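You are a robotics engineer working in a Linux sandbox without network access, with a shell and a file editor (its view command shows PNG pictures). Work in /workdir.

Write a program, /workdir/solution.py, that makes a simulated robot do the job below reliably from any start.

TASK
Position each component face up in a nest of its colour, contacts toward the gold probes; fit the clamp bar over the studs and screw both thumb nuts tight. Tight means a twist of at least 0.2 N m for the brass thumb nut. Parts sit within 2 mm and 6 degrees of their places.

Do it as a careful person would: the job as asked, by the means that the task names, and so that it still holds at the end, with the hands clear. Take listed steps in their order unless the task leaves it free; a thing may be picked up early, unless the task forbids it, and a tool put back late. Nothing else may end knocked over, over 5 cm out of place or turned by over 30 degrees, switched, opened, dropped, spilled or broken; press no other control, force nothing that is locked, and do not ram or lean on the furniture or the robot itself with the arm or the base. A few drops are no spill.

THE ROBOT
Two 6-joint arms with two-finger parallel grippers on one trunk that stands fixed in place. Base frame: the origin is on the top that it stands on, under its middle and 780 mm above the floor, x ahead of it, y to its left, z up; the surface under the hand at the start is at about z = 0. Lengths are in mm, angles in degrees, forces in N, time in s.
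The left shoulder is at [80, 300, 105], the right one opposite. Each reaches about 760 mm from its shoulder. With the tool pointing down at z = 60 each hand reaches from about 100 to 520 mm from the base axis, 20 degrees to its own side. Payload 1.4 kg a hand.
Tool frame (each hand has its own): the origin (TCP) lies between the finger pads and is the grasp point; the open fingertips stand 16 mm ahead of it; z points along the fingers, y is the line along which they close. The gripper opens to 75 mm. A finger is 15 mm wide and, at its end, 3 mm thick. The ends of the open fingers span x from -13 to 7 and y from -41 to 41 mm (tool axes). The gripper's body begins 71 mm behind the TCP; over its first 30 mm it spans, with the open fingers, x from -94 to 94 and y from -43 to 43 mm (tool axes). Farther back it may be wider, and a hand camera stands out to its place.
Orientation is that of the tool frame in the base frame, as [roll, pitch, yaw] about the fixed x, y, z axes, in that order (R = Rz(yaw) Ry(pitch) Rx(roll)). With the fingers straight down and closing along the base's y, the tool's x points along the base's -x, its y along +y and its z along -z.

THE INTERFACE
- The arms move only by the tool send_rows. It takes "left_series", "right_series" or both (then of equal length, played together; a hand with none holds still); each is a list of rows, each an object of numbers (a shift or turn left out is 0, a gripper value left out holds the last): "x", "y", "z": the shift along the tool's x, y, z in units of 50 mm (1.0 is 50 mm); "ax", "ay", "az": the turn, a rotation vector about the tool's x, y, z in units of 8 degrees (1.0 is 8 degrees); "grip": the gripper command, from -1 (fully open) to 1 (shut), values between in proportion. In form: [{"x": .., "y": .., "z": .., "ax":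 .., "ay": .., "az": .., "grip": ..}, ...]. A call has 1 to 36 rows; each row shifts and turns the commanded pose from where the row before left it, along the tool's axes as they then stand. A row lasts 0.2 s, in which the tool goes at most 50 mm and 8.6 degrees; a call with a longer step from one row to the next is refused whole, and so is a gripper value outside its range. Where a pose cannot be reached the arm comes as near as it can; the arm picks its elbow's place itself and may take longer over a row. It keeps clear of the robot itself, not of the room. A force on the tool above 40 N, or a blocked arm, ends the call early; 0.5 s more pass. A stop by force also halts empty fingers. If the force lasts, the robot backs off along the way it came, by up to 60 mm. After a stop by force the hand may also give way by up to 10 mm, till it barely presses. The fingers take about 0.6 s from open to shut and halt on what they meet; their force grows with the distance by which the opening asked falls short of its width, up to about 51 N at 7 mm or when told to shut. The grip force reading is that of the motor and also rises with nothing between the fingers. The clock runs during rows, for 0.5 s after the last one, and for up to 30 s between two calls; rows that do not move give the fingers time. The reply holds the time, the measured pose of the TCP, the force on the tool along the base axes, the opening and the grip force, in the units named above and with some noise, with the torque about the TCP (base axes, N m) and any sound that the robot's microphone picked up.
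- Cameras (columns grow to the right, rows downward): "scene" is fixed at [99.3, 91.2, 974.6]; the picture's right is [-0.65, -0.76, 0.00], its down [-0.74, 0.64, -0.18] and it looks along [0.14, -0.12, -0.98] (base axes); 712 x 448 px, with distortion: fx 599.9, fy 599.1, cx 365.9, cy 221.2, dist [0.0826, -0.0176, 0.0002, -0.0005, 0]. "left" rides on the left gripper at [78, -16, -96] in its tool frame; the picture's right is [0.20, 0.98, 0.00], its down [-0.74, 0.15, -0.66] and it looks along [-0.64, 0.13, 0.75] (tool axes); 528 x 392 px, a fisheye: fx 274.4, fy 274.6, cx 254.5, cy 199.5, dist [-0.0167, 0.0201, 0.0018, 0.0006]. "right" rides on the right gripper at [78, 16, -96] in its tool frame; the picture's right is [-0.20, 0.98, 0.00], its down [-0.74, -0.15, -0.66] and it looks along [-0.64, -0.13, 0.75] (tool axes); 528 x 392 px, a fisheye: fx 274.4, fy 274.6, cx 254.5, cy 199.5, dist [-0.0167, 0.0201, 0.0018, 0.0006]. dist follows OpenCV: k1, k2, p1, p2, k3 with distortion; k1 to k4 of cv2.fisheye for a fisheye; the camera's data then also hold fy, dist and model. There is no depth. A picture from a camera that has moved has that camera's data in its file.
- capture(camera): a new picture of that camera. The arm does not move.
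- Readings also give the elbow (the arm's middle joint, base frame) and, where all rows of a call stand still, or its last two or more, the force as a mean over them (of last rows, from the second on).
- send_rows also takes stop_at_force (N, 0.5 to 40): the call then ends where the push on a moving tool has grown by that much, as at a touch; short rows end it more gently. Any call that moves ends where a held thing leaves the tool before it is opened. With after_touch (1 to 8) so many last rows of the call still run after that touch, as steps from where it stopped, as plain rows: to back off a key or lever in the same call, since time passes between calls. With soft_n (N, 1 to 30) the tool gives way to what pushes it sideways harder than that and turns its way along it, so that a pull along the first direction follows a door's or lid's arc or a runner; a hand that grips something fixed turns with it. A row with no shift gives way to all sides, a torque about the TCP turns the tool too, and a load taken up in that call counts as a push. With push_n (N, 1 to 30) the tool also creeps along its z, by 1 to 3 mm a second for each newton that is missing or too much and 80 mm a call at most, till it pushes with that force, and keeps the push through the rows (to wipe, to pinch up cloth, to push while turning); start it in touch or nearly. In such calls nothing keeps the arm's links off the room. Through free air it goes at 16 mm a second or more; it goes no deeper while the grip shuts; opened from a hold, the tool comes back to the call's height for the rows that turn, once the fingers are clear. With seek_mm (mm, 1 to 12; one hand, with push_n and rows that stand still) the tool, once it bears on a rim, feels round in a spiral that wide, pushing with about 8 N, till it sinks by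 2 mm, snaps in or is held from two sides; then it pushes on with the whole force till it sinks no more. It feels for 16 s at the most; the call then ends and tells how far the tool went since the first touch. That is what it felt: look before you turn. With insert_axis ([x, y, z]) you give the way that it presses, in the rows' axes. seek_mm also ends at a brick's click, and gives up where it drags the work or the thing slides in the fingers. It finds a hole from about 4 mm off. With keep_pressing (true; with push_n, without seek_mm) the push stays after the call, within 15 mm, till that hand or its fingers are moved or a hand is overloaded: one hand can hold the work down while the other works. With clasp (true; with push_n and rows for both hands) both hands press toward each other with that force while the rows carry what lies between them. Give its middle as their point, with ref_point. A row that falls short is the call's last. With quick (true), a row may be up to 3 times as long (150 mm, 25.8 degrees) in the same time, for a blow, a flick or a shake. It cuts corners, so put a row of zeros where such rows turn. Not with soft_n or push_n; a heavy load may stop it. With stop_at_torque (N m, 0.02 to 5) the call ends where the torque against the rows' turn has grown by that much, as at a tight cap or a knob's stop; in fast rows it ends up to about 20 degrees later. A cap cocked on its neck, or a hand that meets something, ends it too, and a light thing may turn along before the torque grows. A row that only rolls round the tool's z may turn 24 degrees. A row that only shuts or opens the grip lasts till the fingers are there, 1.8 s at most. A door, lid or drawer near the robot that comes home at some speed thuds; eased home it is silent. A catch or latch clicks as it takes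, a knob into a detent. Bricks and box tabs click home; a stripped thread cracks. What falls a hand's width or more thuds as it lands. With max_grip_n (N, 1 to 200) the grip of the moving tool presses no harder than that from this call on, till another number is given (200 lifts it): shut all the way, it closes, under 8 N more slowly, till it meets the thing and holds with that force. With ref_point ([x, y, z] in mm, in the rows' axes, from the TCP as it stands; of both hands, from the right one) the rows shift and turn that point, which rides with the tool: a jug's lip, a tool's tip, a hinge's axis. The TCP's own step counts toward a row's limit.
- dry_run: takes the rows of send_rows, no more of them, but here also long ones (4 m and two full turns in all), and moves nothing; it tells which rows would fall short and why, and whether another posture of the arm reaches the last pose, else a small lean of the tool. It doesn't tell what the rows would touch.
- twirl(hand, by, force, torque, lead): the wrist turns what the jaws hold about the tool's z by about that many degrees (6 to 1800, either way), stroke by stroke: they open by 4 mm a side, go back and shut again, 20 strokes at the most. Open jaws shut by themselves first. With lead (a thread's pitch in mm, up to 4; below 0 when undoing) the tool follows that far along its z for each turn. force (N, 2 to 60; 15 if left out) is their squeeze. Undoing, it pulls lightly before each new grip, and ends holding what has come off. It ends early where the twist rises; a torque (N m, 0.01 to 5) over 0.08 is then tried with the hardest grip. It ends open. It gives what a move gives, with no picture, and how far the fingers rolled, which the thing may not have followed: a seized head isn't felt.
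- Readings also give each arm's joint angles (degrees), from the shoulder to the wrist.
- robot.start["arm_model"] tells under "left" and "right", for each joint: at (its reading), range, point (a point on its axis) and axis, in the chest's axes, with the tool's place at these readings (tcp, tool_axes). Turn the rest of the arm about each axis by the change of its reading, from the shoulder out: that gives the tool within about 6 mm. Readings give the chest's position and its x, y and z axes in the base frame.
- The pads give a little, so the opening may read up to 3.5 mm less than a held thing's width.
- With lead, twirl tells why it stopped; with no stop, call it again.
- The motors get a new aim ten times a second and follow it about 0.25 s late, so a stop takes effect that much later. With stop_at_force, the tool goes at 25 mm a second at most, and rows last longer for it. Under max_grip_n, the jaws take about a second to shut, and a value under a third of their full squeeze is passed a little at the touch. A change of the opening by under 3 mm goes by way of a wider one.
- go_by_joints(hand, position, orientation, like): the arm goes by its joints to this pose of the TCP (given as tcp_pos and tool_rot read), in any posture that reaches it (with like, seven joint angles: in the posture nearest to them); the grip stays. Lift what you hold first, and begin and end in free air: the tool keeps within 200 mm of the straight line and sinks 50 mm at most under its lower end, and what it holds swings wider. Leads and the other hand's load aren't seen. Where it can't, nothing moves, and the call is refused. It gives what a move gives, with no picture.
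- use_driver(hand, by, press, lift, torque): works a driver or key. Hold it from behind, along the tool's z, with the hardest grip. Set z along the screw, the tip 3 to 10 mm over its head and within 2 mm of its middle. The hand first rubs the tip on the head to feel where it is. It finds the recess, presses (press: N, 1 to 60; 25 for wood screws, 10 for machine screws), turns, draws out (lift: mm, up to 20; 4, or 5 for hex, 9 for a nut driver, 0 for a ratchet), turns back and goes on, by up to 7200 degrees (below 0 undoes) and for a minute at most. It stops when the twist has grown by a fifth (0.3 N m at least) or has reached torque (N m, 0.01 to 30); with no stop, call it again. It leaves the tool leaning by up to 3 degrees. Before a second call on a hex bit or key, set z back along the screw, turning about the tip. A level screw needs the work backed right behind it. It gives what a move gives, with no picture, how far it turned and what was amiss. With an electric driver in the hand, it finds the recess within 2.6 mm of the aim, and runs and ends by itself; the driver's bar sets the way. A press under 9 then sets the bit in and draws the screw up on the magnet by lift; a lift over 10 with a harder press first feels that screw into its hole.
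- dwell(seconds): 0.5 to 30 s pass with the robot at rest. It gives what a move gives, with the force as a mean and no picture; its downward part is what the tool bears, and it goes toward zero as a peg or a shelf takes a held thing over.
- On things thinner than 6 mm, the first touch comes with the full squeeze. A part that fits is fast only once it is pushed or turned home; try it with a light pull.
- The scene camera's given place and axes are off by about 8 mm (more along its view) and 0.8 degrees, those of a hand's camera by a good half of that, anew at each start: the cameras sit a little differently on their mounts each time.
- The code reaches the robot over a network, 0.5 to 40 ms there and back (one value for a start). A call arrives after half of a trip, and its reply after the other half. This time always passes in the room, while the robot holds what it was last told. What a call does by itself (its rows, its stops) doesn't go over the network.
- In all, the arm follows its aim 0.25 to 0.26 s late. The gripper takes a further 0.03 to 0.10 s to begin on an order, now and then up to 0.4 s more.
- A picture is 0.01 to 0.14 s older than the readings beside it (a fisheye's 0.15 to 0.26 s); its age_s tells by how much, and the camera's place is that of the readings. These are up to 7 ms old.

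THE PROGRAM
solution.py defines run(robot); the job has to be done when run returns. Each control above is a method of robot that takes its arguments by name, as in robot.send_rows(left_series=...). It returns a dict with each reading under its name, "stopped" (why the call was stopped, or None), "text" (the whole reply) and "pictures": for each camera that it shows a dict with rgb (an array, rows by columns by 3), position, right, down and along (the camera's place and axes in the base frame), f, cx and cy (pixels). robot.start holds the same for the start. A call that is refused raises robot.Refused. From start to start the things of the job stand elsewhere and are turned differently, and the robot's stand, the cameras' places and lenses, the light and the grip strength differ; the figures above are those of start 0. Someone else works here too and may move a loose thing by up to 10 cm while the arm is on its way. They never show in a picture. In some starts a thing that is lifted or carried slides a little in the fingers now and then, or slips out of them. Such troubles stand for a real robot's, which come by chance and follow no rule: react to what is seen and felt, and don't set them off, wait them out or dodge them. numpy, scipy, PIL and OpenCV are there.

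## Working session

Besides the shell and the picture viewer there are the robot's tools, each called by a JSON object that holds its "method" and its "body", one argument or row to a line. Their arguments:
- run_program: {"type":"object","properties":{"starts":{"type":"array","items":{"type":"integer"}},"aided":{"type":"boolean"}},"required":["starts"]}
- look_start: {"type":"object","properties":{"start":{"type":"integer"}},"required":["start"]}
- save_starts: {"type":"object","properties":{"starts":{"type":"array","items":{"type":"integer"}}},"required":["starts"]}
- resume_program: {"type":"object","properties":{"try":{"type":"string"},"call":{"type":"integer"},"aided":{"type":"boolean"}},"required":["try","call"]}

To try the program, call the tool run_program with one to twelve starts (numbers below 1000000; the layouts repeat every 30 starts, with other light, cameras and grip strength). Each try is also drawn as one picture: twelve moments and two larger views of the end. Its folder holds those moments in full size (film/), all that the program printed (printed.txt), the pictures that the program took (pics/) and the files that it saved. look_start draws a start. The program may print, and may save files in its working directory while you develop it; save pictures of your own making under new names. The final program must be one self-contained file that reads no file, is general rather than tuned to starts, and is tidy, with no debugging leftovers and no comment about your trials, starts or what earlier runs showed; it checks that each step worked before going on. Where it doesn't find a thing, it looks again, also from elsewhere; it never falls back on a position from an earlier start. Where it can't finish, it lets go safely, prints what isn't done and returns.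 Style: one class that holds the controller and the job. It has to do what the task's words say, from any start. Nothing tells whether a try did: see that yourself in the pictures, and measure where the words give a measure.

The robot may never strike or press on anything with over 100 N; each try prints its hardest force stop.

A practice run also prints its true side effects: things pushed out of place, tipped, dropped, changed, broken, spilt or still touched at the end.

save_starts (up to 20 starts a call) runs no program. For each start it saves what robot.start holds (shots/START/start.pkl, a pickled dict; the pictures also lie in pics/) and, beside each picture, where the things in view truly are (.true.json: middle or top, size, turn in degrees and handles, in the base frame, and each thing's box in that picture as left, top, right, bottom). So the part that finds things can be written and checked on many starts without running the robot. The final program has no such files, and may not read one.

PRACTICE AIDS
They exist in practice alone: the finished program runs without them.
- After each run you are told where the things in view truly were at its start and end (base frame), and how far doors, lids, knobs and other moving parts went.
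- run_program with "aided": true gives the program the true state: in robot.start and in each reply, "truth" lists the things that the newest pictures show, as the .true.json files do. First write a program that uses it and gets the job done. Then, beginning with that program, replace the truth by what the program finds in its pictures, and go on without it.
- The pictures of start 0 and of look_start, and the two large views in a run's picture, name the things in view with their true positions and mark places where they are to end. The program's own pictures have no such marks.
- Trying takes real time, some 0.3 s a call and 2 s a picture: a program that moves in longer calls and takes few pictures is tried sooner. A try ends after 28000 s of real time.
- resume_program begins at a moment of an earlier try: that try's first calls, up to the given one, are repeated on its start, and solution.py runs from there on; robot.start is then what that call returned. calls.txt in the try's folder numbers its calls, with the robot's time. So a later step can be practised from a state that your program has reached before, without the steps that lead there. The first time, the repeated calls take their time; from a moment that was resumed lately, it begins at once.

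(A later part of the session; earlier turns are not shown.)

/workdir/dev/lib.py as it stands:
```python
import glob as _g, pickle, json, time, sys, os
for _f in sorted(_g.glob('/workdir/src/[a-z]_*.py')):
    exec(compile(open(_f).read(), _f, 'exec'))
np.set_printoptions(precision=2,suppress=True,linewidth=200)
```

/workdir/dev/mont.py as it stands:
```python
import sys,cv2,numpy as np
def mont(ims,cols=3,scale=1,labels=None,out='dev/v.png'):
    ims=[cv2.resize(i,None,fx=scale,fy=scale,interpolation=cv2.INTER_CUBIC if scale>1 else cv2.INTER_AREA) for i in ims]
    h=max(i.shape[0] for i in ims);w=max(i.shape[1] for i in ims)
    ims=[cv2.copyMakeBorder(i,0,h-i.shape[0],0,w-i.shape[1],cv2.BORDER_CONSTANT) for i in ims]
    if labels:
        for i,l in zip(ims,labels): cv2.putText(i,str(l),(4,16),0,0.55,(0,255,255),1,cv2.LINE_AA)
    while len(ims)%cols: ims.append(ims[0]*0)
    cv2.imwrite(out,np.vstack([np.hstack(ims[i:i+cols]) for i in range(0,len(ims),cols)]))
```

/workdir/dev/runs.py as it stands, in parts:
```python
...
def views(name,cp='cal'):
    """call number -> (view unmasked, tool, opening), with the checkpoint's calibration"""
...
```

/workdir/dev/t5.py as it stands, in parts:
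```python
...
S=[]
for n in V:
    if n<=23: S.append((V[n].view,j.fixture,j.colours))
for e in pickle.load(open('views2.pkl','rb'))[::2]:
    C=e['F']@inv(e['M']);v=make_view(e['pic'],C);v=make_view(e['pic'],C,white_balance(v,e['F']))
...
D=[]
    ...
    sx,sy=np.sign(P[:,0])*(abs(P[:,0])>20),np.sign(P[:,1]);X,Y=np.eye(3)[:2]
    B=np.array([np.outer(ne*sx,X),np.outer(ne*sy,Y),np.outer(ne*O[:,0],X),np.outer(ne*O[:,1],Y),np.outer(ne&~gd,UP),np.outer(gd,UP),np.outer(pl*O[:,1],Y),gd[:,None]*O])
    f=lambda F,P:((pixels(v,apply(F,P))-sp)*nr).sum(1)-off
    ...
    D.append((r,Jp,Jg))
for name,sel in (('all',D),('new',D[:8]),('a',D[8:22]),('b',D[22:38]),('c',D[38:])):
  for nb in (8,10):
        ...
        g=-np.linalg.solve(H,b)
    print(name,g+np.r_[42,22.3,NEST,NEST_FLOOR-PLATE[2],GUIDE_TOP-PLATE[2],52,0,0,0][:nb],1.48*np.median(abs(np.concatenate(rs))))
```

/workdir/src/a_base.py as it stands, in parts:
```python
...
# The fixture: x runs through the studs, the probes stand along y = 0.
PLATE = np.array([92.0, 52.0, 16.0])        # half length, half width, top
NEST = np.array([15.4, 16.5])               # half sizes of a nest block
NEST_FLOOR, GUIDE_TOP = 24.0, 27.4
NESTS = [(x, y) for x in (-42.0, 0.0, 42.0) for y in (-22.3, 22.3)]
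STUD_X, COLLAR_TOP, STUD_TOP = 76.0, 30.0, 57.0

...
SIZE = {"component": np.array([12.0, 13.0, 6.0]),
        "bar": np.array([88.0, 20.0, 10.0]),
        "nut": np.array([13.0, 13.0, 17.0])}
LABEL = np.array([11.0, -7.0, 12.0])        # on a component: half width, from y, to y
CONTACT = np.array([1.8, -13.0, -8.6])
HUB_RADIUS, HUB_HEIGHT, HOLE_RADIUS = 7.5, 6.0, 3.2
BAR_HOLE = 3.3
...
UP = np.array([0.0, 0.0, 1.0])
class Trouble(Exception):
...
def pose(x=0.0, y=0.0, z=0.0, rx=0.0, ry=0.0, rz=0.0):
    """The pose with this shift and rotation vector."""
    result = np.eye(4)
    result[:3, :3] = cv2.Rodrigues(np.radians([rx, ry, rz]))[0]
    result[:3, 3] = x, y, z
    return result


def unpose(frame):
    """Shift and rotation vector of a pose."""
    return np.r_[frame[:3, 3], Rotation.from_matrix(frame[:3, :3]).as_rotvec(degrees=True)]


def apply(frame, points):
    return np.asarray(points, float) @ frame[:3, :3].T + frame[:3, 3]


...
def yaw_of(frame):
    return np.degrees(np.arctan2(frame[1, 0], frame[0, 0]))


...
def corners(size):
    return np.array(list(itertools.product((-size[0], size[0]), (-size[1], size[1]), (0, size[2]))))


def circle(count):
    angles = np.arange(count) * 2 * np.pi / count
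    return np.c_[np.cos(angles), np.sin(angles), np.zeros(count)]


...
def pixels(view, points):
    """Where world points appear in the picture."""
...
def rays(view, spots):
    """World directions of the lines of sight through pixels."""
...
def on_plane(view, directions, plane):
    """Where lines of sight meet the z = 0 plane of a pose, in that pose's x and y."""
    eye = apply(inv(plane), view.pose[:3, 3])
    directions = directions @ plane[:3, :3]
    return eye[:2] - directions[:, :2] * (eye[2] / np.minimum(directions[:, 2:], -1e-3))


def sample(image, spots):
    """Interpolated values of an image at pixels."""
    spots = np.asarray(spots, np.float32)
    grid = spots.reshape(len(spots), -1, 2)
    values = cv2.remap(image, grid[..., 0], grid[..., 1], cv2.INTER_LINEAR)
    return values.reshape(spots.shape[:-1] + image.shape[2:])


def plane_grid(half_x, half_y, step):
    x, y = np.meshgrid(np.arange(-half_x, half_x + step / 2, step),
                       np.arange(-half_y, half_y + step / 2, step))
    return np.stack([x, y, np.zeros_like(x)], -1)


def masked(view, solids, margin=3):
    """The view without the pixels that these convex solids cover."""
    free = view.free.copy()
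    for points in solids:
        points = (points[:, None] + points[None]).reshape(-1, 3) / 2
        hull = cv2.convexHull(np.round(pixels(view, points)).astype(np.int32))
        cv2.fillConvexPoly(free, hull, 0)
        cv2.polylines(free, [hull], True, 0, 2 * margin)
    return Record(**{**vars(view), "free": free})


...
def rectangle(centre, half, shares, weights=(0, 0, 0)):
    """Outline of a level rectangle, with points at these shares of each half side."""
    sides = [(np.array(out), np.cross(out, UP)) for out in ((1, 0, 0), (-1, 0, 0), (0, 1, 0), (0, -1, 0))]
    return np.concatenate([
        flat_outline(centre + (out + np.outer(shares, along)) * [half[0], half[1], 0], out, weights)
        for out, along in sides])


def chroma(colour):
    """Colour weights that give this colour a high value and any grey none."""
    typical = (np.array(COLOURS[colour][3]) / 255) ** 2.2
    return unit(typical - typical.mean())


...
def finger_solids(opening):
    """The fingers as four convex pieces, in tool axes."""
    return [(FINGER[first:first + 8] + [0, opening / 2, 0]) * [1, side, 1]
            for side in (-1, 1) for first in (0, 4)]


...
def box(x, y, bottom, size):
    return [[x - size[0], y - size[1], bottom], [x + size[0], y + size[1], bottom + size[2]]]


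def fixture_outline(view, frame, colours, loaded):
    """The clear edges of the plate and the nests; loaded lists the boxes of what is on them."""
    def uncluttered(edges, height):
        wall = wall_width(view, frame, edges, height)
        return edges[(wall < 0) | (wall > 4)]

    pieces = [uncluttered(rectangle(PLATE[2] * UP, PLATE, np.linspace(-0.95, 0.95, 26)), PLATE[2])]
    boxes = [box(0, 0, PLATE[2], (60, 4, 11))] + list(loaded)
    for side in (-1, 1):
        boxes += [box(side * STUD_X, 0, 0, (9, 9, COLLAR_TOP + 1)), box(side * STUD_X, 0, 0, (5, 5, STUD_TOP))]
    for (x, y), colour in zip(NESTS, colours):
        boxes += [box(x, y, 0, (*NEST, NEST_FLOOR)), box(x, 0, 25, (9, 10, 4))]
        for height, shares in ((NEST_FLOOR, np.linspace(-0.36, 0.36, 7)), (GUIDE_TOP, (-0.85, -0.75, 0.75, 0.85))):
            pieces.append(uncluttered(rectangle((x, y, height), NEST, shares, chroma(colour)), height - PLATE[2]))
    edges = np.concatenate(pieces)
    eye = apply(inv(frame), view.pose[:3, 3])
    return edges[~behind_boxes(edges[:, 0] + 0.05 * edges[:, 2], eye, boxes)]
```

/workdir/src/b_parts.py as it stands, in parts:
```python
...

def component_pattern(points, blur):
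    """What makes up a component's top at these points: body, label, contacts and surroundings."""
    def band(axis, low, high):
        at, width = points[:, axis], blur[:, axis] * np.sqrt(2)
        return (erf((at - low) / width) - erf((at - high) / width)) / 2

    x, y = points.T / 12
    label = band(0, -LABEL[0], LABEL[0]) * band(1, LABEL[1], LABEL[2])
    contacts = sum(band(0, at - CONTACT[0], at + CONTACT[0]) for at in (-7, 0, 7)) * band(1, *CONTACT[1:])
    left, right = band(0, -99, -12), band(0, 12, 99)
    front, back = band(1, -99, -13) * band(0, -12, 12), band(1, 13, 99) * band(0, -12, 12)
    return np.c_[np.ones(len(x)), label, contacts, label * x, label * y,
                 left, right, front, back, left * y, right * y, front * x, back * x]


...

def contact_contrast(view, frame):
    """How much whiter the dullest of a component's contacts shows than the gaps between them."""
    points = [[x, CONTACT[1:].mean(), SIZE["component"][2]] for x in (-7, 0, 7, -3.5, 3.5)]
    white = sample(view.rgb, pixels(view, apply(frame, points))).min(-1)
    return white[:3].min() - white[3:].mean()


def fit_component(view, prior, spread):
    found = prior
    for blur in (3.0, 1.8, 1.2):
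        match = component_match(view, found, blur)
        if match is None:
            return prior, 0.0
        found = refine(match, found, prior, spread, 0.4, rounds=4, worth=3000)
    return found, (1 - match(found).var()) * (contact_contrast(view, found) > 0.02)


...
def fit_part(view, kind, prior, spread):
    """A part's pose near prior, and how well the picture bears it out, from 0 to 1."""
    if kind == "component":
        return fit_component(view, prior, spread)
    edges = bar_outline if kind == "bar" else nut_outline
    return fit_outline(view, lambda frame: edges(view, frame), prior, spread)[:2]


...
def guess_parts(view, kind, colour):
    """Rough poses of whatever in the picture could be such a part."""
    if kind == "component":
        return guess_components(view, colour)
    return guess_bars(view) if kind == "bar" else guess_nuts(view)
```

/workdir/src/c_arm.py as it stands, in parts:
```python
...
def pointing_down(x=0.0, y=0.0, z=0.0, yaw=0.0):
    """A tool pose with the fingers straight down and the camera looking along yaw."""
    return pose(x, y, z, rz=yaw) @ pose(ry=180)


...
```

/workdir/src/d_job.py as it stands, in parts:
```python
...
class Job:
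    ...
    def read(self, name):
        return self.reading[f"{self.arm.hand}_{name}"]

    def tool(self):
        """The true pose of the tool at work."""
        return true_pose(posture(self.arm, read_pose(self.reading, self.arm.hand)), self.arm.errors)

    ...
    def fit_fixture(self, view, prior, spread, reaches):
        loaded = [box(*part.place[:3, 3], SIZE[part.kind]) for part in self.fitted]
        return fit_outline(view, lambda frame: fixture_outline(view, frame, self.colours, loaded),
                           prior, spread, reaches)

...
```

View /workdir/dev/v.png

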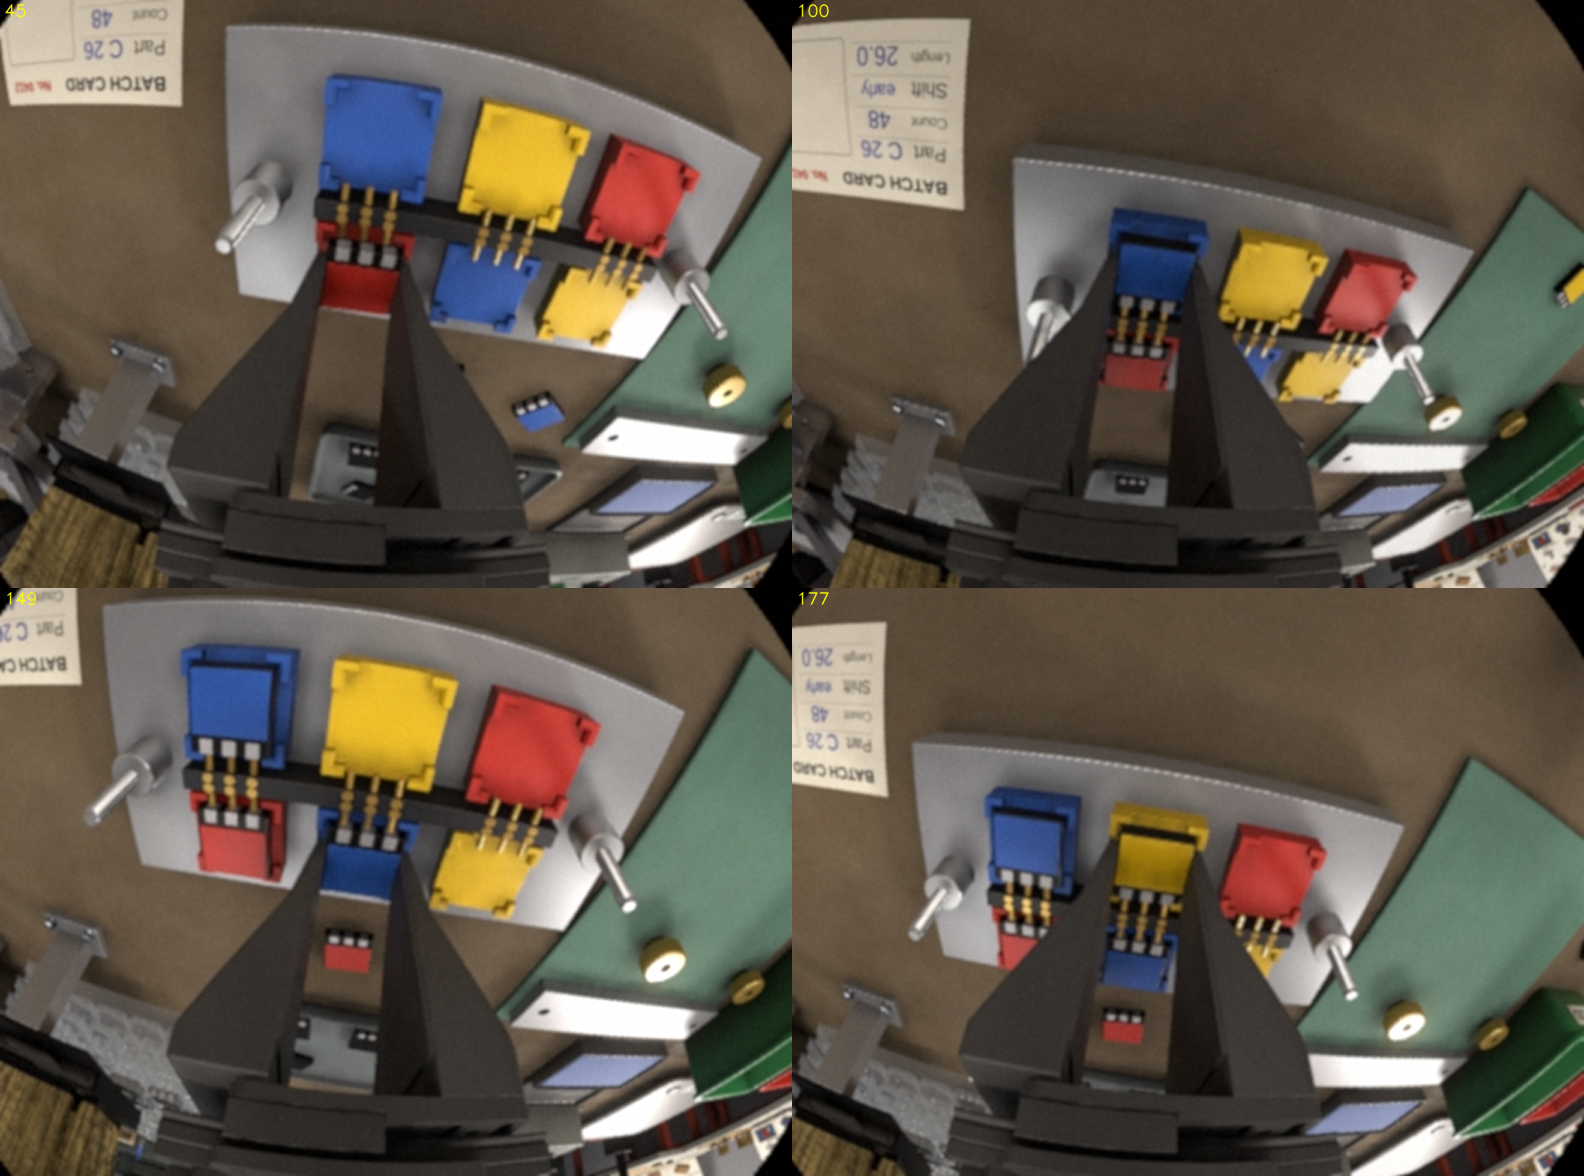

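```bash
cd /workdir/dev; python3 - <<'EOF'
s=open('../src/a_base.py').read()
s=s.replace("PLATE = np.array([92.0, 52.0, 16.0]) ","PLATE = np.array([92.0, 52.0, 16.5]) ").replace("NEST = np.array([15.4, 16.5])","NEST = np.array([15.4, 16.4])").replace("NEST_FLOOR, GUIDE_TOP = 24.0, 27.4","NEST_FLOOR, GUIDE_TOP = 26.0, 29.2").replace("(-22.3, 22.3)","(-22.6, 22.6)").replace("76.0, 30.0, 57.0","76.0, 32.0, 57.0").replace("box(0, 0, PLATE[2], (60, 4, 11))","box(0, 0, PLATE[2], (60, 4, 12))").replace("box(x, 0, 25, (9, 10, 4))","box(x, 0, 27, (9, 10, 4))")
open('../src/a_base.py','w').write(s)
s=open('t5.py').read()
s=s.replace("np.outer(ne*sx,X),np.outer(ne*sy,Y)","np.outer(pl*O[:,0],X),np.outer(ne*sy,Y)").replace("np.outer(ne&~gd,UP)","np.outer(pl,UP)").replace("np.r_[42,22.3,NEST,NEST_FLOOR-PLATE[2],GUIDE_TOP-PLATE[2],52,0,0,0]","np.r_[PLATE[0],NESTS[1][1],NEST,PLATE[2],GUIDE_TOP,PLATE[1],0,0,0]")
s=s.replace("    if n<=23: S.append((V[n].view,j.fixture,j.colours))","    if n<=23: S.append((V[n].view,j.fixture,j.colours))\n    elif 35<=n<=69: S.append((masked(V[n].view,[apply(V[n].tool@pose(z=10),corners([15,14,7]))]),j.fixture,j.colours))").replace("(('all',D),('new',D[:8]),('a',D[8:22]),('b',D[22:38]),('c',D[38:]))","(('all',D),('new',D[:19]),('a',D[19:33]),('b',D[33:49]),('c',D[49:]))")
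open('t5.py','w').write(s)
EOF
python3 t5.py
cat > t6.py <<'EOF'
from lib import *
import lib,runs
from mont import mont
j,V=runs.views('007')
ims=[]
for n in (9,13,17,21,45,100,149,177):
    v=V[n].view
    F,sh,c=j.fit_fixture(v,j.fixture@pose(z=-2),[9,9,9,3,3,3],(8,5,3,2))
    for sx in (-1,1):
        c=pixels(v,apply(F,[sx*STUD_X,0,42])).round()
        im=cv2.resize(cv2.getRectSubPix(v.lens['rgb'][...,::-1].copy(),(81,81),tuple(map(float,c))),None,fx=5,fy=5,interpolation=cv2.INTER_CUBIC)
        for r,z in ((3,STUD_TOP),(3,COLLAR_TOP),(8,COLLAR_TOP),(8,PLATE[2])):
            for p in pixels(v,apply(F,circle(12)*r+[sx*STUD_X,0,z])): cv2.circle(im,tuple(((p-c+40)*5+2).round().astype(int).tolist()),1,(0,0,255),-1)
        ims.append(im)
mont(ims,4,1,None,'v.png')
EOF
python3 t6.py
```

```text
all [91.65 22.58 15.28 16.26 17.46 29.16 51.75  0.2 ] 0.1741875139971857
all [91.72 22.58 15.15 16.13 17.56 29.17 51.85  0.2   0.2  -0.16] 0.17169603067694006
new [91.72 22.59 15.27 16.29 17.45 29.11 51.79  0.19] 0.15751110492303538
new [91.68 22.58 15.15 16.16 17.49 29.12 51.77  0.2   0.2   0.01] 0.14922079153749807
a [91.79 22.58 15.32 16.3  17.29 29.16 51.78  0.2 ] 0.1760331548681312
a [91.63 22.58 15.1  16.08 17.3  29.17 51.64  0.21  0.31  0.2 ] 0.17030709693742618
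b [91.54 22.59 15.28 16.21 17.6  29.22 51.74  0.21] 0.16560987910483346
b [91.79 22.59 15.17 16.11 17.79 29.23 51.99  0.21  0.15 -0.37] 0.1648367530523167
c [91.47 22.57 15.28 16.24 17.53 29.24 51.69  0.18] 0.19902823803282194
c [92.21 22.56 15.1  16.05 17.89 29.25 52.42  0.18  0.26 -1.04] 0.19870438199428844
```

View /workdir/dev/v.png

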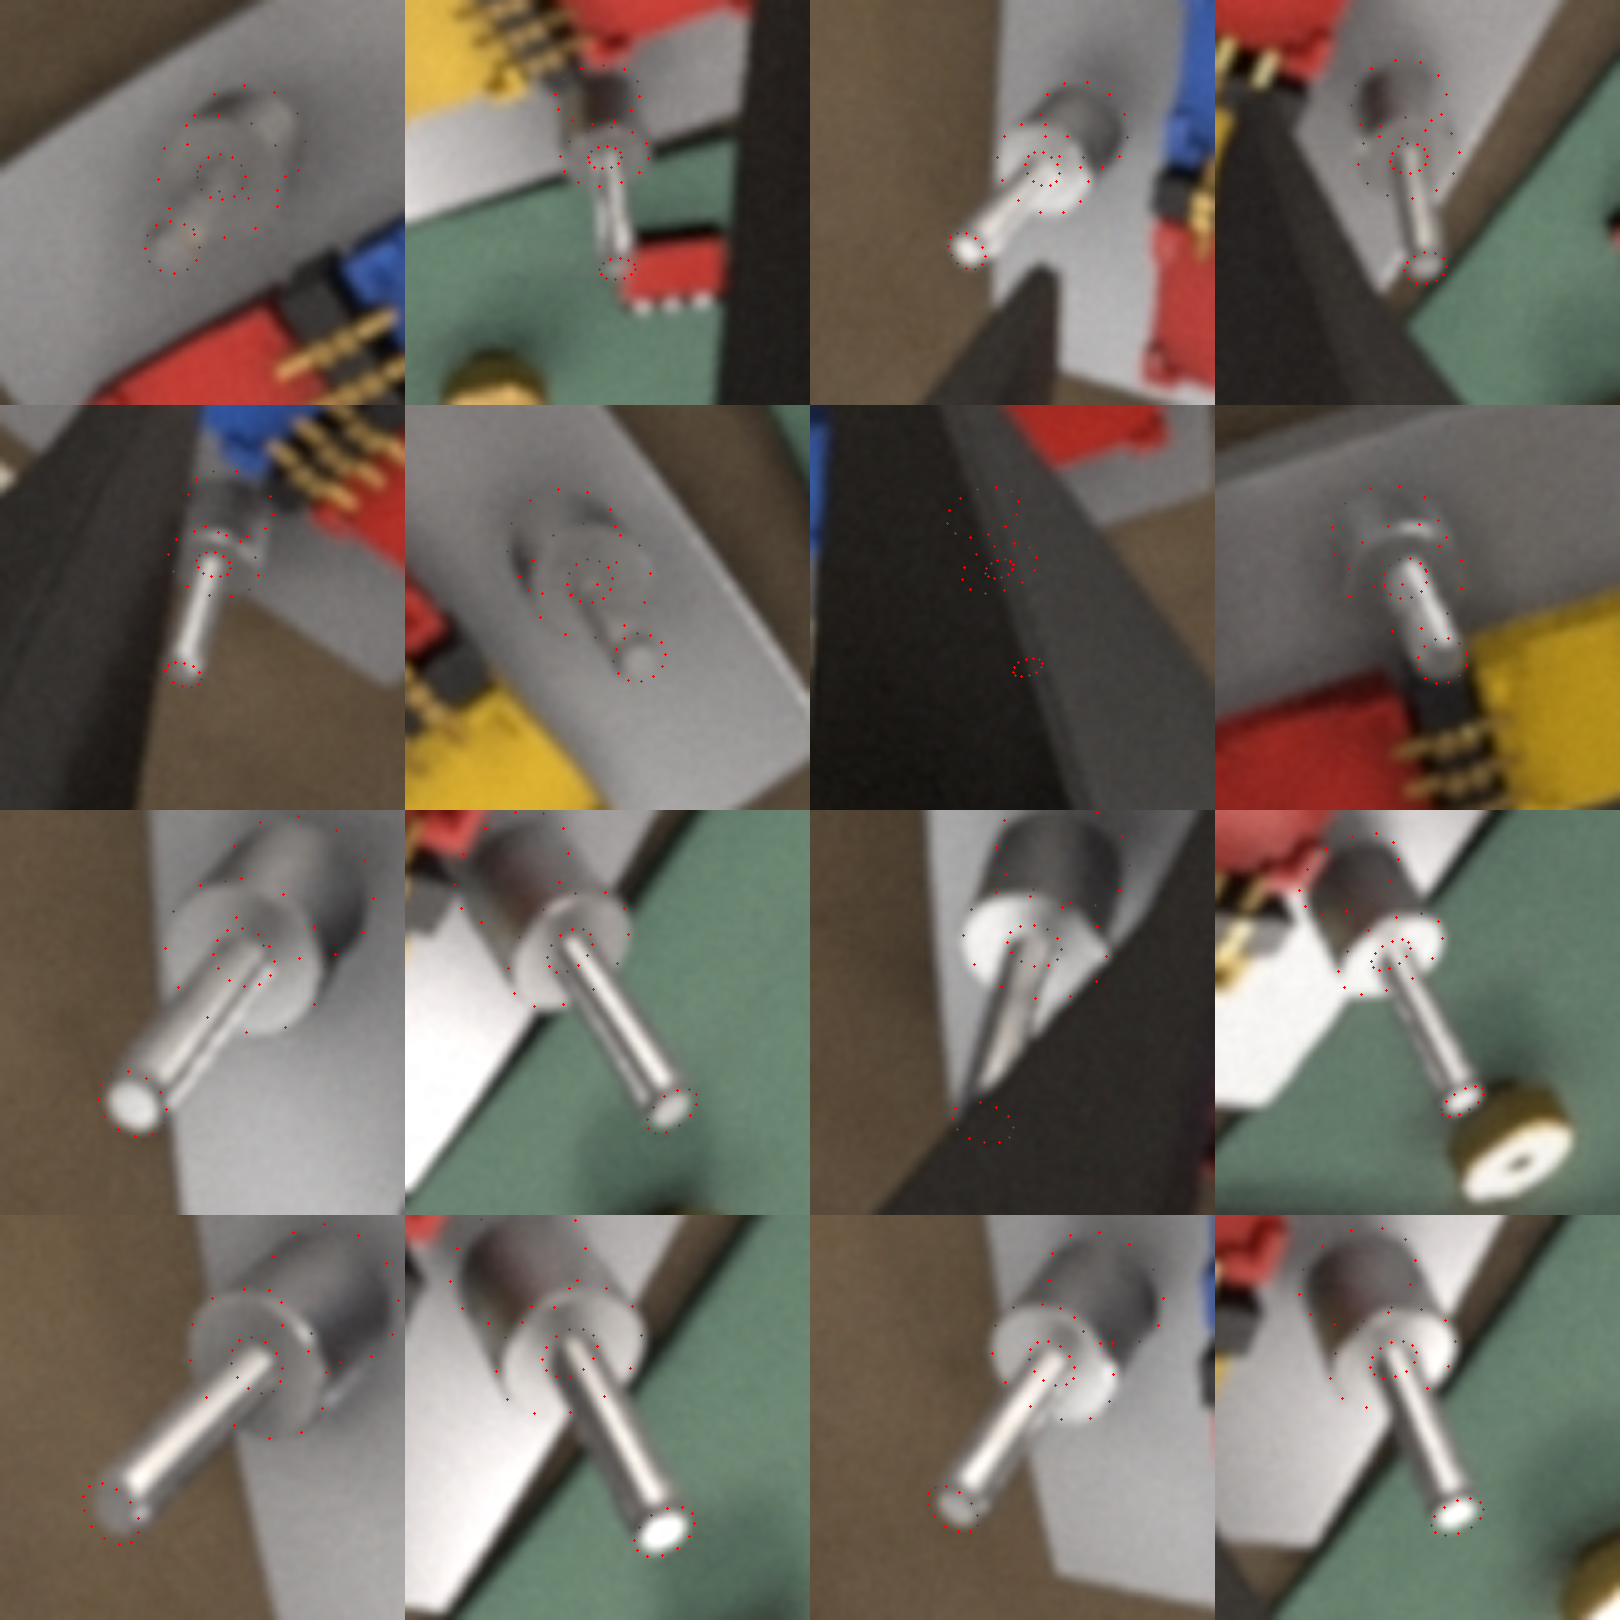

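```bash
cd /workdir/dev; python3 - <<'EOF'
s=open('../src/a_base.py').read()
s=s.replace("PLATE = np.array([92.0, 52.0, 16.5]) ","PLATE = np.array([91.7, 51.8, 17.5]) ").replace("NEST = np.array([15.4, 16.4])","NEST = np.array([15.3, 16.3])").replace("box(0, 0, PLATE[2], (60, 4, 12))","box(0, 0, 0, (60, 4, 29))")
s=s.replace('''        for height, shares in ((NEST_FLOOR, np.linspace(-0.36, 0.36, 7)), (GUIDE_TOP, (-0.85, -0.75, 0.75, 0.85))):
            pieces.append(uncluttered(rectangle((x, y, height), NEST, shares, chroma(colour)), height - PLATE[2]))
''','''        floor = rectangle((x, y, NEST_FLOOR), NEST, np.linspace(-0.36, 0.36, 7), chroma(colour))
        guides = rectangle((x, y, GUIDE_TOP), NEST + 0.2, (-0.85, -0.75, 0.75, 0.85), chroma(colour))
        pieces += [uncluttered(floor, NEST_FLOOR - PLATE[2]), uncluttered(guides, GUIDE_TOP - PLATE[2])]
''')
open('../src/a_base.py','w').write(s)
s=open('../src/b_parts.py').read()
a=s.index('def component_pattern');b=s.index('def contact_contrast')
s=s[:a]+'''X = np.array([7.0, 1.5, 0.3, 0.3])  # dev
OPT = dict(shade=1, knots=1, noise=0.3, m=0.3)  # dev


def component_pattern(points, blur, eye):
    """What makes up a component's top at these points: body, label, contacts and surroundings."""
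    def band(axis, low, high, lift=0.0):
        at = points[:, axis] + lift * eye[axis] / eye[2]
        return (erf((at - low) / blur[:, axis]) - erf((at - high) / blur[:, axis])) / 2

    def contacts(low, high, lift):
        return sum(band(0, at - CONTACT[0], at + CONTACT[0], lift) for at in (-X[0], 0, X[0])) * band(1, low, high, X[2])

    x, y = points.T / 12
    label = band(0, -LABEL[0], LABEL[0], X[3]) * band(1, LABEL[1], LABEL[2], X[3])
    fronts = contacts(CONTACT[1] + X[1] * min(eye[1] / eye[2], 0), CONTACT[1], X[2] - X[1] / 2)
    left, right = band(0, -99, -12), band(0, 12, 99)
    near, far = band(1, -99, -13 + 6 * min(eye[1] / eye[2], 0)) * band(0, -12, 12), band(1, 13, 99) * band(0, -12, 12)
    shades = [label * x * x, label * y * y, label * x * y] if OPT["shade"] else []
    if OPT["shade"] > 1: shades += [label * x ** 4, label * x * x * y, label * x ** 3]
    knots = [left * y * y, right * y * y, near * x * x, far * x * x] if OPT["knots"] else []
    return np.array([np.ones(len(x)), label, contacts(*CONTACT[1:], X[2]), fronts, label * x, label * y,
                     left, right, near, far, left * y, right * y, near * x, far * x] + shades + knots).T


def component_match(view, around, blur):
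    """A function that tells how the pixels near a pose differ from a component at some pose."""
    region = np.zeros_like(view.free)
    rim = pixels(view, apply(around, corners(SIZE["component"] + [blur + OPT["m"], blur + OPT["m"], 0])[1::2]))
    cv2.fillConvexPoly(region, cv2.convexHull(np.round(rim).astype(np.int32)), 1)
    rows, columns = np.nonzero(region & view.free)
    if len(rows) < 80:
        return None
    light, top = view.light[rows, columns], pose(z=SIZE["component"][2])
    sight, beside, below = (rays(view, np.c_[columns, rows] + step) for step in ((0, 0), (1, 0), (0, 1)))
    here, beside, below = (on_plane(view, lines, around @ top) for lines in (sight, beside, below))
    widths = np.hypot(beside - here, below - here) * blur * np.sqrt(2)
    eye = apply(inv(around @ top), view.pose[:3, 3])

    def match(frame):
        pattern = component_pattern(on_plane(view, sight, frame @ top), widths, eye)
        colours = np.linalg.solve(pattern.T @ pattern + 1e-3 * np.eye(pattern.shape[1]), pattern.T @ light)
        return (light - pattern @ colours).ravel() / np.sqrt(light.var(0).mean())

    return match


'''+s[b:]
s=s.replace("spread, 0.4, rounds=4","spread, OPT['noise'], rounds=4")
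open('../src/b_parts.py','w').write(s)
EOF
cat > t7.py <<'EOF'
from lib import *
import lib,runs
j,V=runs.views('007')
places=[pose(x,y,NEST_FLOOR,rz=0 if y>0 else 180) for x,y in NESTS]
S=[]
for n in V:
    k=sum(n>=m for m in (72,104,153,181))
    if k==0 or norm(V[n].tool[:2,3]-j.fixture[:2,3])>80: continue
    v=V[n].view
    if V[n].width<26: v=masked(v,[apply(V[n].tool@pose(z=8),corners([15,14,7]))])
    j.fitted=[Record(kind='component',place=p) for p in places[:k]]
    F,sh,c=j.fit_fixture(v,j.fixture@pose(z=-2),[9,9,9,3,3,3],(8,5,3,2))
    for i in range(k):
        if sample(v.free,pixels(v,apply(F@places[i],plane_grid(13,14,2)+6*UP))).min()==0: continue
        f,q=fit_part(v,'component',F@places[i],[1,1,.01,.01,.01,2]);S.append((v,f,n,i,F@places[i]))
ms=[component_match(s[0],s[1],1.2) for s in S]
def setp(x): LABEL[:]=x[:3];CONTACT[:]=x[3:6];X[:]=x[6:10]
x0=np.r_[LABEL,CONTACT,X]
def r(x):
    setp(x);P=x[10:].reshape(-1,3)
    return np.concatenate([m(s[1]@pose(p[0],p[1],rz=p[2])) for m,s,p in zip(ms,S,P)]+[[(x[2]-12)*100]])
x=least_squares(r,np.r_[x0,np.zeros(3*len(S))],max_nfev=8,loss='soft_l1',f_scale=.3).x;setp(x);print(len(S),x[:10])
for v,f,n,i,P in S:
    f,q=fit_part(v,'component',f,[3,3,3,.2,.2,2]);g,q=fit_part(v,'component',f,[3,3,3,5,5,5]);print(n,i,unpose(inv(P)@f)[[0,1,2,5]],unpose(inv(P)@g),round(q,3))
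EOF
python3 t7.py
```

```text
37 [ 11.18  -7.13  12.2    1.89 -13.17  -8.62   7.     4.94   0.61   0.85]
72 0 [-0.04 -0.25  0.7   0.6 ] [-0.19 -0.45  0.96 -0.55  1.2   0.83] 0.98
102 0 [ 0.01 -0.36  0.24  0.54] [-0.06 -0.53  0.24 -0.66  0.57  0.7 ] 0.955
104 0 [ 0.04 -0.14  0.23  0.75] [ 0.07 -0.45  0.42 -0.96 -0.07  0.76] 0.973
104 1 [ 0.12  0.49  0.47 -0.84] [ 0.07  0.51  0.53 -0.09  0.82 -0.98] 0.969
122 0 [-0.22  0.01  0.16  0.48] [-0.29 -0.09  0.35 -0.12  0.23  0.54] 0.974
122 1 [ 0.4   0.2   0.12 -0.58] [ 0.33  0.11 -0.11 -0.41  0.47 -0.6 ] 0.979
124 0 [-0.32 -0.29  0.48  0.36] [-0.05 -0.23  0.37 -0.22 -1.36 -0.18] 0.956
124 1 [ 0.43  0.2   0.13 -0.55] [ 0.47  0.31  0.33  0.52  0.03 -0.61] 0.972
126 0 [-0.31 -0.31  0.41  0.07] [-0.17 -0.28  0.35 -0.25 -0.72 -0.23] 0.956
126 1 [ 0.44  0.22  0.09 -0.6 ] [ 0.45  0.28  0.19  0.38  0.24 -0.66] 0.969
131 0 [ 0.06  0.   -0.35 -0.01] [ 0.39  0.1  -0.59 -0.7  -1.72 -0.73] 0.953
131 1 [ 0.46  0.46  0.26 -0.68] [ 0.42  0.47  0.26  0.15  0.5  -0.74] 0.97
133 0 [-0.11 -0.19  0.03  0.25] [ 0.25  0.07 -0.33 -0.09 -1.33 -0.39] 0.953
133 1 [ 0.54  0.52  0.47 -0.71] [ 0.55  0.63  0.64  0.54  0.37 -0.79] 0.966
138 0 [ 0.   -0.03 -0.35  0.07] [ 0.22  0.04 -0.52 -0.56 -1.15 -0.35] 0.964
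138 1 [ 0.46  0.45  0.18 -0.76] [ 0.46  0.5   0.25  0.28  0.29 -0.8 ] 0.969
140 0 [-0.31 -0.6   0.52  0.16] [-0.01 -0.45  0.24 -0.61 -1.19 -0.44] 0.956
140 1 [ 0.46  0.44  0.26 -0.66] [ 0.55  0.6   0.55  0.63 -0.08 -0.72] 0.968
147 0 [-0.39 -0.54  0.6   0.17] [-0.22 -0.55  0.58 -0.37 -0.85 -0.22] 0.954
147 1 [ 0.46  0.34  0.25 -0.63] [ 0.51  0.45  0.44  0.54  0.1  -0.7 ] 0.969
149 0 [ 0.03 -0.01 -0.29  0.09] [ 0.36  0.2  -0.57 -0.19 -1.39 -0.5 ] 0.956
149 1 [ 0.49  0.47  0.33 -0.61] [ 0.48  0.5   0.36  0.19  0.22 -0.64] 0.97
151 0 [ 0.01 -0.08 -0.21 -0.01] [ 0.36  0.16 -0.6  -0.52 -1.3  -0.6 ] 0.956
151 1 [ 0.46  0.43  0.25 -0.59] [ 0.45  0.43  0.26  0.1   0.17 -0.61] 0.966
153 0 [-0.16  0.08 -0.02  0.23] [ 0.14  0.36 -0.38  0.5  -1.26 -0.04] 0.965
153 1 [ 0.56  0.31  0.42 -0.65] [ 0.49  0.34  0.42  0.45  0.69 -0.76] 0.977
153 2 [-0.29 -0.31  0.13 -0.61] [-0.35 -0.39  0.24 -0.21  0.48 -0.5 ] 0.975
165 0 [-0.51 -0.75  0.9   0.6 ] [-0.68 -1.1   1.28 -0.74  0.46  0.68] 0.971
165 1 [ 0.53  0.41  0.22 -0.65] [ 0.55  0.52  0.4   0.35  0.19 -0.7 ] 0.979
167 1 [ 0.59  0.44  0.12 -0.81] [ 0.49  0.33 -0.05  0.13  0.65 -0.9 ] 0.968
169 1 [ 0.47  0.57  0.31 -0.55] [ 0.44  0.55  0.29  0.09  0.22 -0.58] 0.958
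175 1 [ 0.63  0.58  0.39 -0.6 ] [ 0.59  0.48  0.26 -0.12 -0.05 -0.59] 0.971
177 1 [ 0.48  0.48  0.13 -0.41] [ 0.74  1.13  1.03  1.13 -0.33 -0.41] 0.957
179 2 [-0.37 -0.06 -0.67 -0.25] [-0.51 -0.42 -0.6  -1.45  1.14  0.11] 0.944
181 1 [ 0.51  0.3   0.21 -0.78] [ 0.55  0.52  0.57  0.76  0.42 -0.88] 0.981
181 2 [-0.37  0.06 -0.45 -0.61] [-0.45  0.07 -0.45  0.09  0.65 -0.45] 0.972
181 3 [-0.2  -0.3   0.13 -0.1 ] [-0.31 -0.26  0.22 -0.03  1.19 -0.27] 0.974
```

```bash
cd /workdir/dev; python3 - <<'EOF'
s=open('../src/b_parts.py').read()
a=s.index('X = np.array');b=s.index('def component_match')
s=s[:a]+'''X = np.array([2.5])  # dev
OPT = dict(shade=1, knots=1, noise=0.3, m=0.3)  # dev


def component_pattern(points, blur, eye):
    """What makes up a component's top at these points: body, label, contacts and surroundings."""
    def band(axis, low, high):
        return (erf((points[:, axis] - low) / blur[:, axis]) - erf((points[:, axis] - high) / blur[:, axis])) / 2

    def stripes(shift):
        return sum(band(0, at + shift - CONTACT[0], at + shift + CONTACT[0]) for at in (-7, 0, 7))

    x, y = points.T / 12
    drop = eye[:2] / eye[2] * X[0]
    label = band(0, -LABEL[0], LABEL[0]) * band(1, *LABEL[1:])
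    tops = stripes(0) * band(1, *CONTACT[1:])
    fronts = stripes(drop[0] / 2) * band(1, CONTACT[1] + min(drop[1], 0), CONTACT[1])
    left, right = band(0, -99, -12), band(0, 12, 99)
    near, far = band(1, -99, -13) * band(0, -12, 12), band(1, 13, 99) * band(0, -12, 12)
    shades = [label * x * x, label * y * y, label * x * y] if OPT["shade"] else []
    if OPT["shade"] > 1: shades += [label * x ** 4, label * x * x * y, label * x ** 3]
    knots = [left * y * y, right * y * y, near * x * x, far * x * x] if OPT["knots"] else []
    return np.array([np.ones(len(x)), label, tops, fronts, label * x, label * y,
                     left, right, near, far, left * y, right * y, near * x, far * x] + shades + knots).T


'''+s[b:]
s=s.replace('''light, top = view.light[rows, columns], pose(z=SIZE["component"][2])''','''light, top = view.light[rows, columns], pose(z=LABEL_TOP)''')
open('../src/b_parts.py','w').write(s)
s=open('../src/a_base.py').read()
s=s.replace("HUB_RADIUS, HUB_HEIGHT","LABEL_TOP = 6.6\nHUB_RADIUS, HUB_HEIGHT",1)
s=s.replace("        cv2.polylines(free, [hull], True, 0, 2 * margin)","        cv2.polylines(free, [hull], True, 0, max(2 * margin, 1))")
open('../src/a_base.py','w').write(s)
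s=open('t7.py').read()
a=s.index('ms=[comp')
s=s[:a]+'''
S=S[::2]
for n,c in ((25,'red'),(28,'red'),(74,'blue'),(77,'blue'),(108,'blue'),(111,'blue'),(155,'yellow'),(158,'yellow')):
    v=V[n].view;g=min(guess_parts(v,'component',c),key=lambda g:norm(g[:2,3]-V[n].tool[:2,3]));f,q=fit_part(v,'component',g,[5,5,5,.3,.3,9]);S.append((v,f,n,-1,pose(*f[:2,3],rz=yaw_of(f))))
ms=[component_match(s[0],s[1],1.2) for s in S]
def setp(x): LABEL[:]=x[:3];CONTACT[:]=x[3:6];X[:]=x[6:7]
x0=np.r_[LABEL,CONTACT,X]
def r(x):
    setp(x);P=x[7:].reshape(-1,4)
    return np.concatenate([m(s[1]@pose(p[0],p[1],p[3]*(s[3]<0),rz=p[2])) for m,s,p in zip(ms,S,P)]+[[(x[2]+x[1]-5)*1000],P[:,3]*.01])
x=least_squares(r,np.r_[x0,np.zeros(4*len(S))],max_nfev=12,loss='soft_l1',f_scale=.3).x;setp(x);print(len(S),x[:7])
for v,f,n,i,P in S:
    f,q=fit_part(v,'component',f,[3,3,3,.2,.2,2]);g,q=fit_part(v,'component',f,[3,3,3,5,5,5]);print(n,i,unpose(inv(P)@f)[[0,1,2,5]],unpose(inv(P)@g),round(q,3))
G=[([32,35,37,39,45,47,54,56],90),([85,88,90,92,98,100],-90),([119,122,124,126,131,133,138,149],90),([162,165,167,169,175,177],-90)]
for mg,sh,kn,no in ((2,1,1,.3),(0,1,1,.3),(-1,1,1,.3),(0,2,1,.3),(0,1,1,.12),(-1,2,1,.12)):
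    OPT.update(shade=sh,knots=kn,noise=no);print(mg,OPT)
    for ns,yaw in G:
        g=pointing_down(0,0,16.5,yaw);R=[]
        for n in ns:
            e=V[n];v=e.raw if mg<0 else masked(e.raw,[apply(e.tool,s) for s in finger_solids(e.width+.6)],mg)
            R.append(np.r_[unpose(inv(e.tool)@fit_part(v,'component',e.tool@inv(g),[4,.5,4,.3,.3,.5])[0]@g)[:3],unpose(inv(e.tool)@fit_part(v,'component',e.tool@inv(g),[4,4,4,5,5,5])[0]@g)[3:]])
        print('   ',np.mean(R,0),np.std(R,0))
'''
s=s.replace("[4,.5,4,.3,.3,.5]","[.5,4,4,.3,.3,.5]")
open('t7.py','w').write(s)
EOF
python3 t7.py
```

```text
27 [ 11.14  -6.85  12.38   1.88 -12.83  -8.38   4.64]
72 0 [-0.04 -0.27  0.31  0.6 ] [-0.16 -0.48  0.57 -0.65  1.08  0.77] 0.976
104 0 [ 0.    0.1  -0.35  0.72] [ 0.02 -0.24 -0.17 -1.13 -0.02  0.78] 0.972
122 0 [-0.04  0.07 -0.39  0.26] [ 0.05  0.11 -0.52 -0.15 -0.61  0.13] 0.976
124 0 [ 0.02 -0.   -0.4   0.08] [ 0.28  0.06 -0.58 -0.53 -1.75 -0.34] 0.967
126 0 [ 0.19  0.21 -0.73 -0.25] [ 0.43  0.34 -0.96 -0.36 -1.4  -0.59] 0.96
131 0 [ 0.45  0.4  -1.1  -0.41] [ 0.83  0.74 -1.59 -0.41 -1.97 -0.86] 0.964
133 0 [ 0.36  0.3  -1.   -0.08] [ 0.76  0.66 -1.43  0.02 -1.83 -0.64] 0.962
138 0 [ 0.34  0.32 -1.01 -0.27] [ 0.66  0.58 -1.44 -0.61 -1.58 -0.72] 0.96
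140 0 [ 0.22 -0.07 -0.58 -0.3 ] [ 0.44  0.06 -0.75 -0.51 -1.47 -0.69] 0.964
147 0 [ 0.08 -0.1  -0.41 -0.25] [ 0.34  0.02 -0.63 -0.6  -1.59 -0.69] 0.956
149 0 [ 0.58  0.57 -1.38 -0.33] [ 0.97  0.94 -1.85 -0.2  -1.9  -0.77] 0.96
151 0 [ 0.51  0.5  -1.24 -0.27] [ 0.89  0.84 -1.77 -0.45 -1.43 -0.69] 0.956
153 0 [ 0.11  0.23 -0.72 -0.02] [ 0.48  0.51 -1.15  0.33 -1.85 -0.41] 0.968
153 2 [-0.29 -0.27 -0.36 -0.6 ] [-0.34 -0.42 -0.24 -0.59  0.43 -0.51] 0.976
165 1 [ 0.32 -0.23 -0.47 -0.44] [ 0.5   0.24  0.32  1.07 -0.24 -0.48] 0.976
169 1 [ 0.15 -0.32 -0.57 -0.25] [ 0.17 -0.26 -0.49  0.18  0.   -0.28] 0.964
177 1 [ 0.19 -0.3  -0.59 -0.09] [ 0.43  0.26  0.17  1.16 -0.38 -0.16] 0.957
181 1 [ 0.32 -0.29 -0.43 -0.59] [ 0.51  0.25  0.52  1.39  0.03 -0.66] 0.98
181 3 [-0.17 -0.89 -0.4  -0.12] [-0.28 -0.78 -0.2   0.09  1.29 -0.35] 0.971
25 -1 [-0.54 -0.46 -0.34  0.04] [-0.42 -0.39 -0.1   0.5  -0.57 -0.05] 0.989
28 -1 [-0.05  0.2   1.18 -0.03] [ 0.01  0.27  1.19  0.98 -0.59 -0.13] 0.984
74 -1 [-0.11 -0.78  0.04  0.05] [-0.08 -0.67  0.23  0.56 -0.16  0.06] 0.988
77 -1 [ 0.09 -0.9  -0.21 -0.05] [ 0.12 -0.94 -0.25 -0.21 -0.64 -0.02] 0.966
108 -1 [ 0.44  0.01 -5.13  0.01] [ 0.62  0.17 -5.45  1.46 -0.1   0.15] 0.995
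111 -1 [-0.08  0.29 -4.93  0.01] [-0.12  0.41 -5.04  1.6   0.45  0.04] 0.991
155 -1 [ 0.43 -0.68  1.94  0.04] [ 0.27 -0.41  2.46  1.78 -0.14  0.23] 0.995
158 -1 [ 0.08 -0.84  1.24  0.04] [ 0.09 -0.78  1.31  0.79 -0.44  0.1 ] 0.99
2 {'shade': 1, 'knots': 1, 'noise': 0.3, 'm': 0.3}
    [-1.4   0.13 -0.6  -0.28  1.91 -0.92] [0.39 0.05 0.53 0.71 2.35 0.63]
    [-1.19  0.    1.07  0.08  0.58 -0.95] [0.41 0.17 0.57 0.91 0.69 0.65]
    [ 0.77 -0.   -0.7  -0.79  1.97 -0.73] [0.57 0.06 0.73 0.8  2.13 0.5 ]
    [-0.4  -0.22 -1.67 -0.73 -2.28 -0.8 ] [0.19 0.08 0.31 0.4  1.22 0.25]
0 {'shade': 1, 'knots': 1, 'noise': 0.3, 'm': 0.3}
    [-1.37  0.12 -0.64  0.27  1.7  -0.58] [0.36 0.05 0.49 0.7  2.82 0.66]
    [-1.1   0.05  0.93  0.16  0.8  -0.83] [0.34 0.13 0.46 0.9  0.75 0.62]
    [ 0.69  0.01 -0.58 -0.71  1.97 -0.68] [0.52 0.05 0.67 0.71 2.1  0.36]
    [-0.41 -0.09 -1.65 -0.27 -1.75 -0.43] [0.08 0.06 0.13 0.33 1.13 0.19]
-1 {'shade': 1, 'knots': 1, 'noise': 0.3, 'm': 0.3}
    [-1.41  0.14 -0.57 -0.02  2.08 -0.8 ] [0.38 0.05 0.52 0.36 1.87 0.33]
    [-1.11  0.1   0.94  0.46  0.8  -0.61] [0.37 0.04 0.51 0.37 0.71 0.21]
    [ 0.69  0.02 -0.57 -0.7   1.89 -0.68] [0.54 0.05 0.7  0.58 2.25 0.3 ]
    [-0.46 -0.06 -1.59 -0.09 -1.54 -0.28] [0.18 0.06 0.18 0.37 0.77 0.23]
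0 {'shade': 2, 'knots': 1, 'noise': 0.3, 'm': 0.3}
    [-1.31  0.11 -0.72  0.41  2.06 -0.49] [0.32 0.05 0.46 0.55 2.17 0.34]
    [-0.96  0.02  0.72  0.28  1.01 -0.77] [0.35 0.16 0.48 0.9  0.71 0.62]
    [ 0.76 -0.01 -0.68 -0.06  2.06 -0.19] [0.54 0.06 0.71 0.5  2.09 0.31]
    [-0.57 -0.09 -1.41 -0.21 -1.94 -0.4 ] [0.27 0.04 0.32 0.26 0.87 0.18]
0 {'shade': 1, 'knots': 1, 'noise': 0.12, 'm': 0.3}
    [-1.28  0.09 -0.71 -0.01  1.94 -0.52] [0.31 0.08 0.42 0.94 1.61 0.7 ]
    [-0.98 -0.    0.78  0.08  0.62 -0.92] [0.44 0.21 0.6  0.96 0.76 0.62]
    [ 0.4   0.02 -0.25 -0.56  2.84 -0.57] [0.2  0.04 0.25 0.53 0.92 0.29]
    [-0.71 -0.09 -1.17  0.05 -0.94 -0.21] [0.11 0.06 0.23 0.58 0.76 0.37]
-1 {'shade': 2, 'knots': 1, 'noise': 0.12, 'm': 0.3}
    [-1.32  0.1  -0.67  0.07  2.03 -0.56] [0.28 0.05 0.41 0.7  1.49 0.26]
    [-1.    0.09  0.78  0.52  0.57 -0.61] [0.38 0.04 0.52 0.17 0.69 0.08]
    [ 0.43  0.01 -0.28 -0.48  2.85 -0.47] [0.2  0.05 0.24 0.5  0.96 0.18]
    [-0.89 -0.03 -0.92  0.01 -0.87 -0.27] [0.35 0.02 0.42 0.43 0.65 0.28]
```

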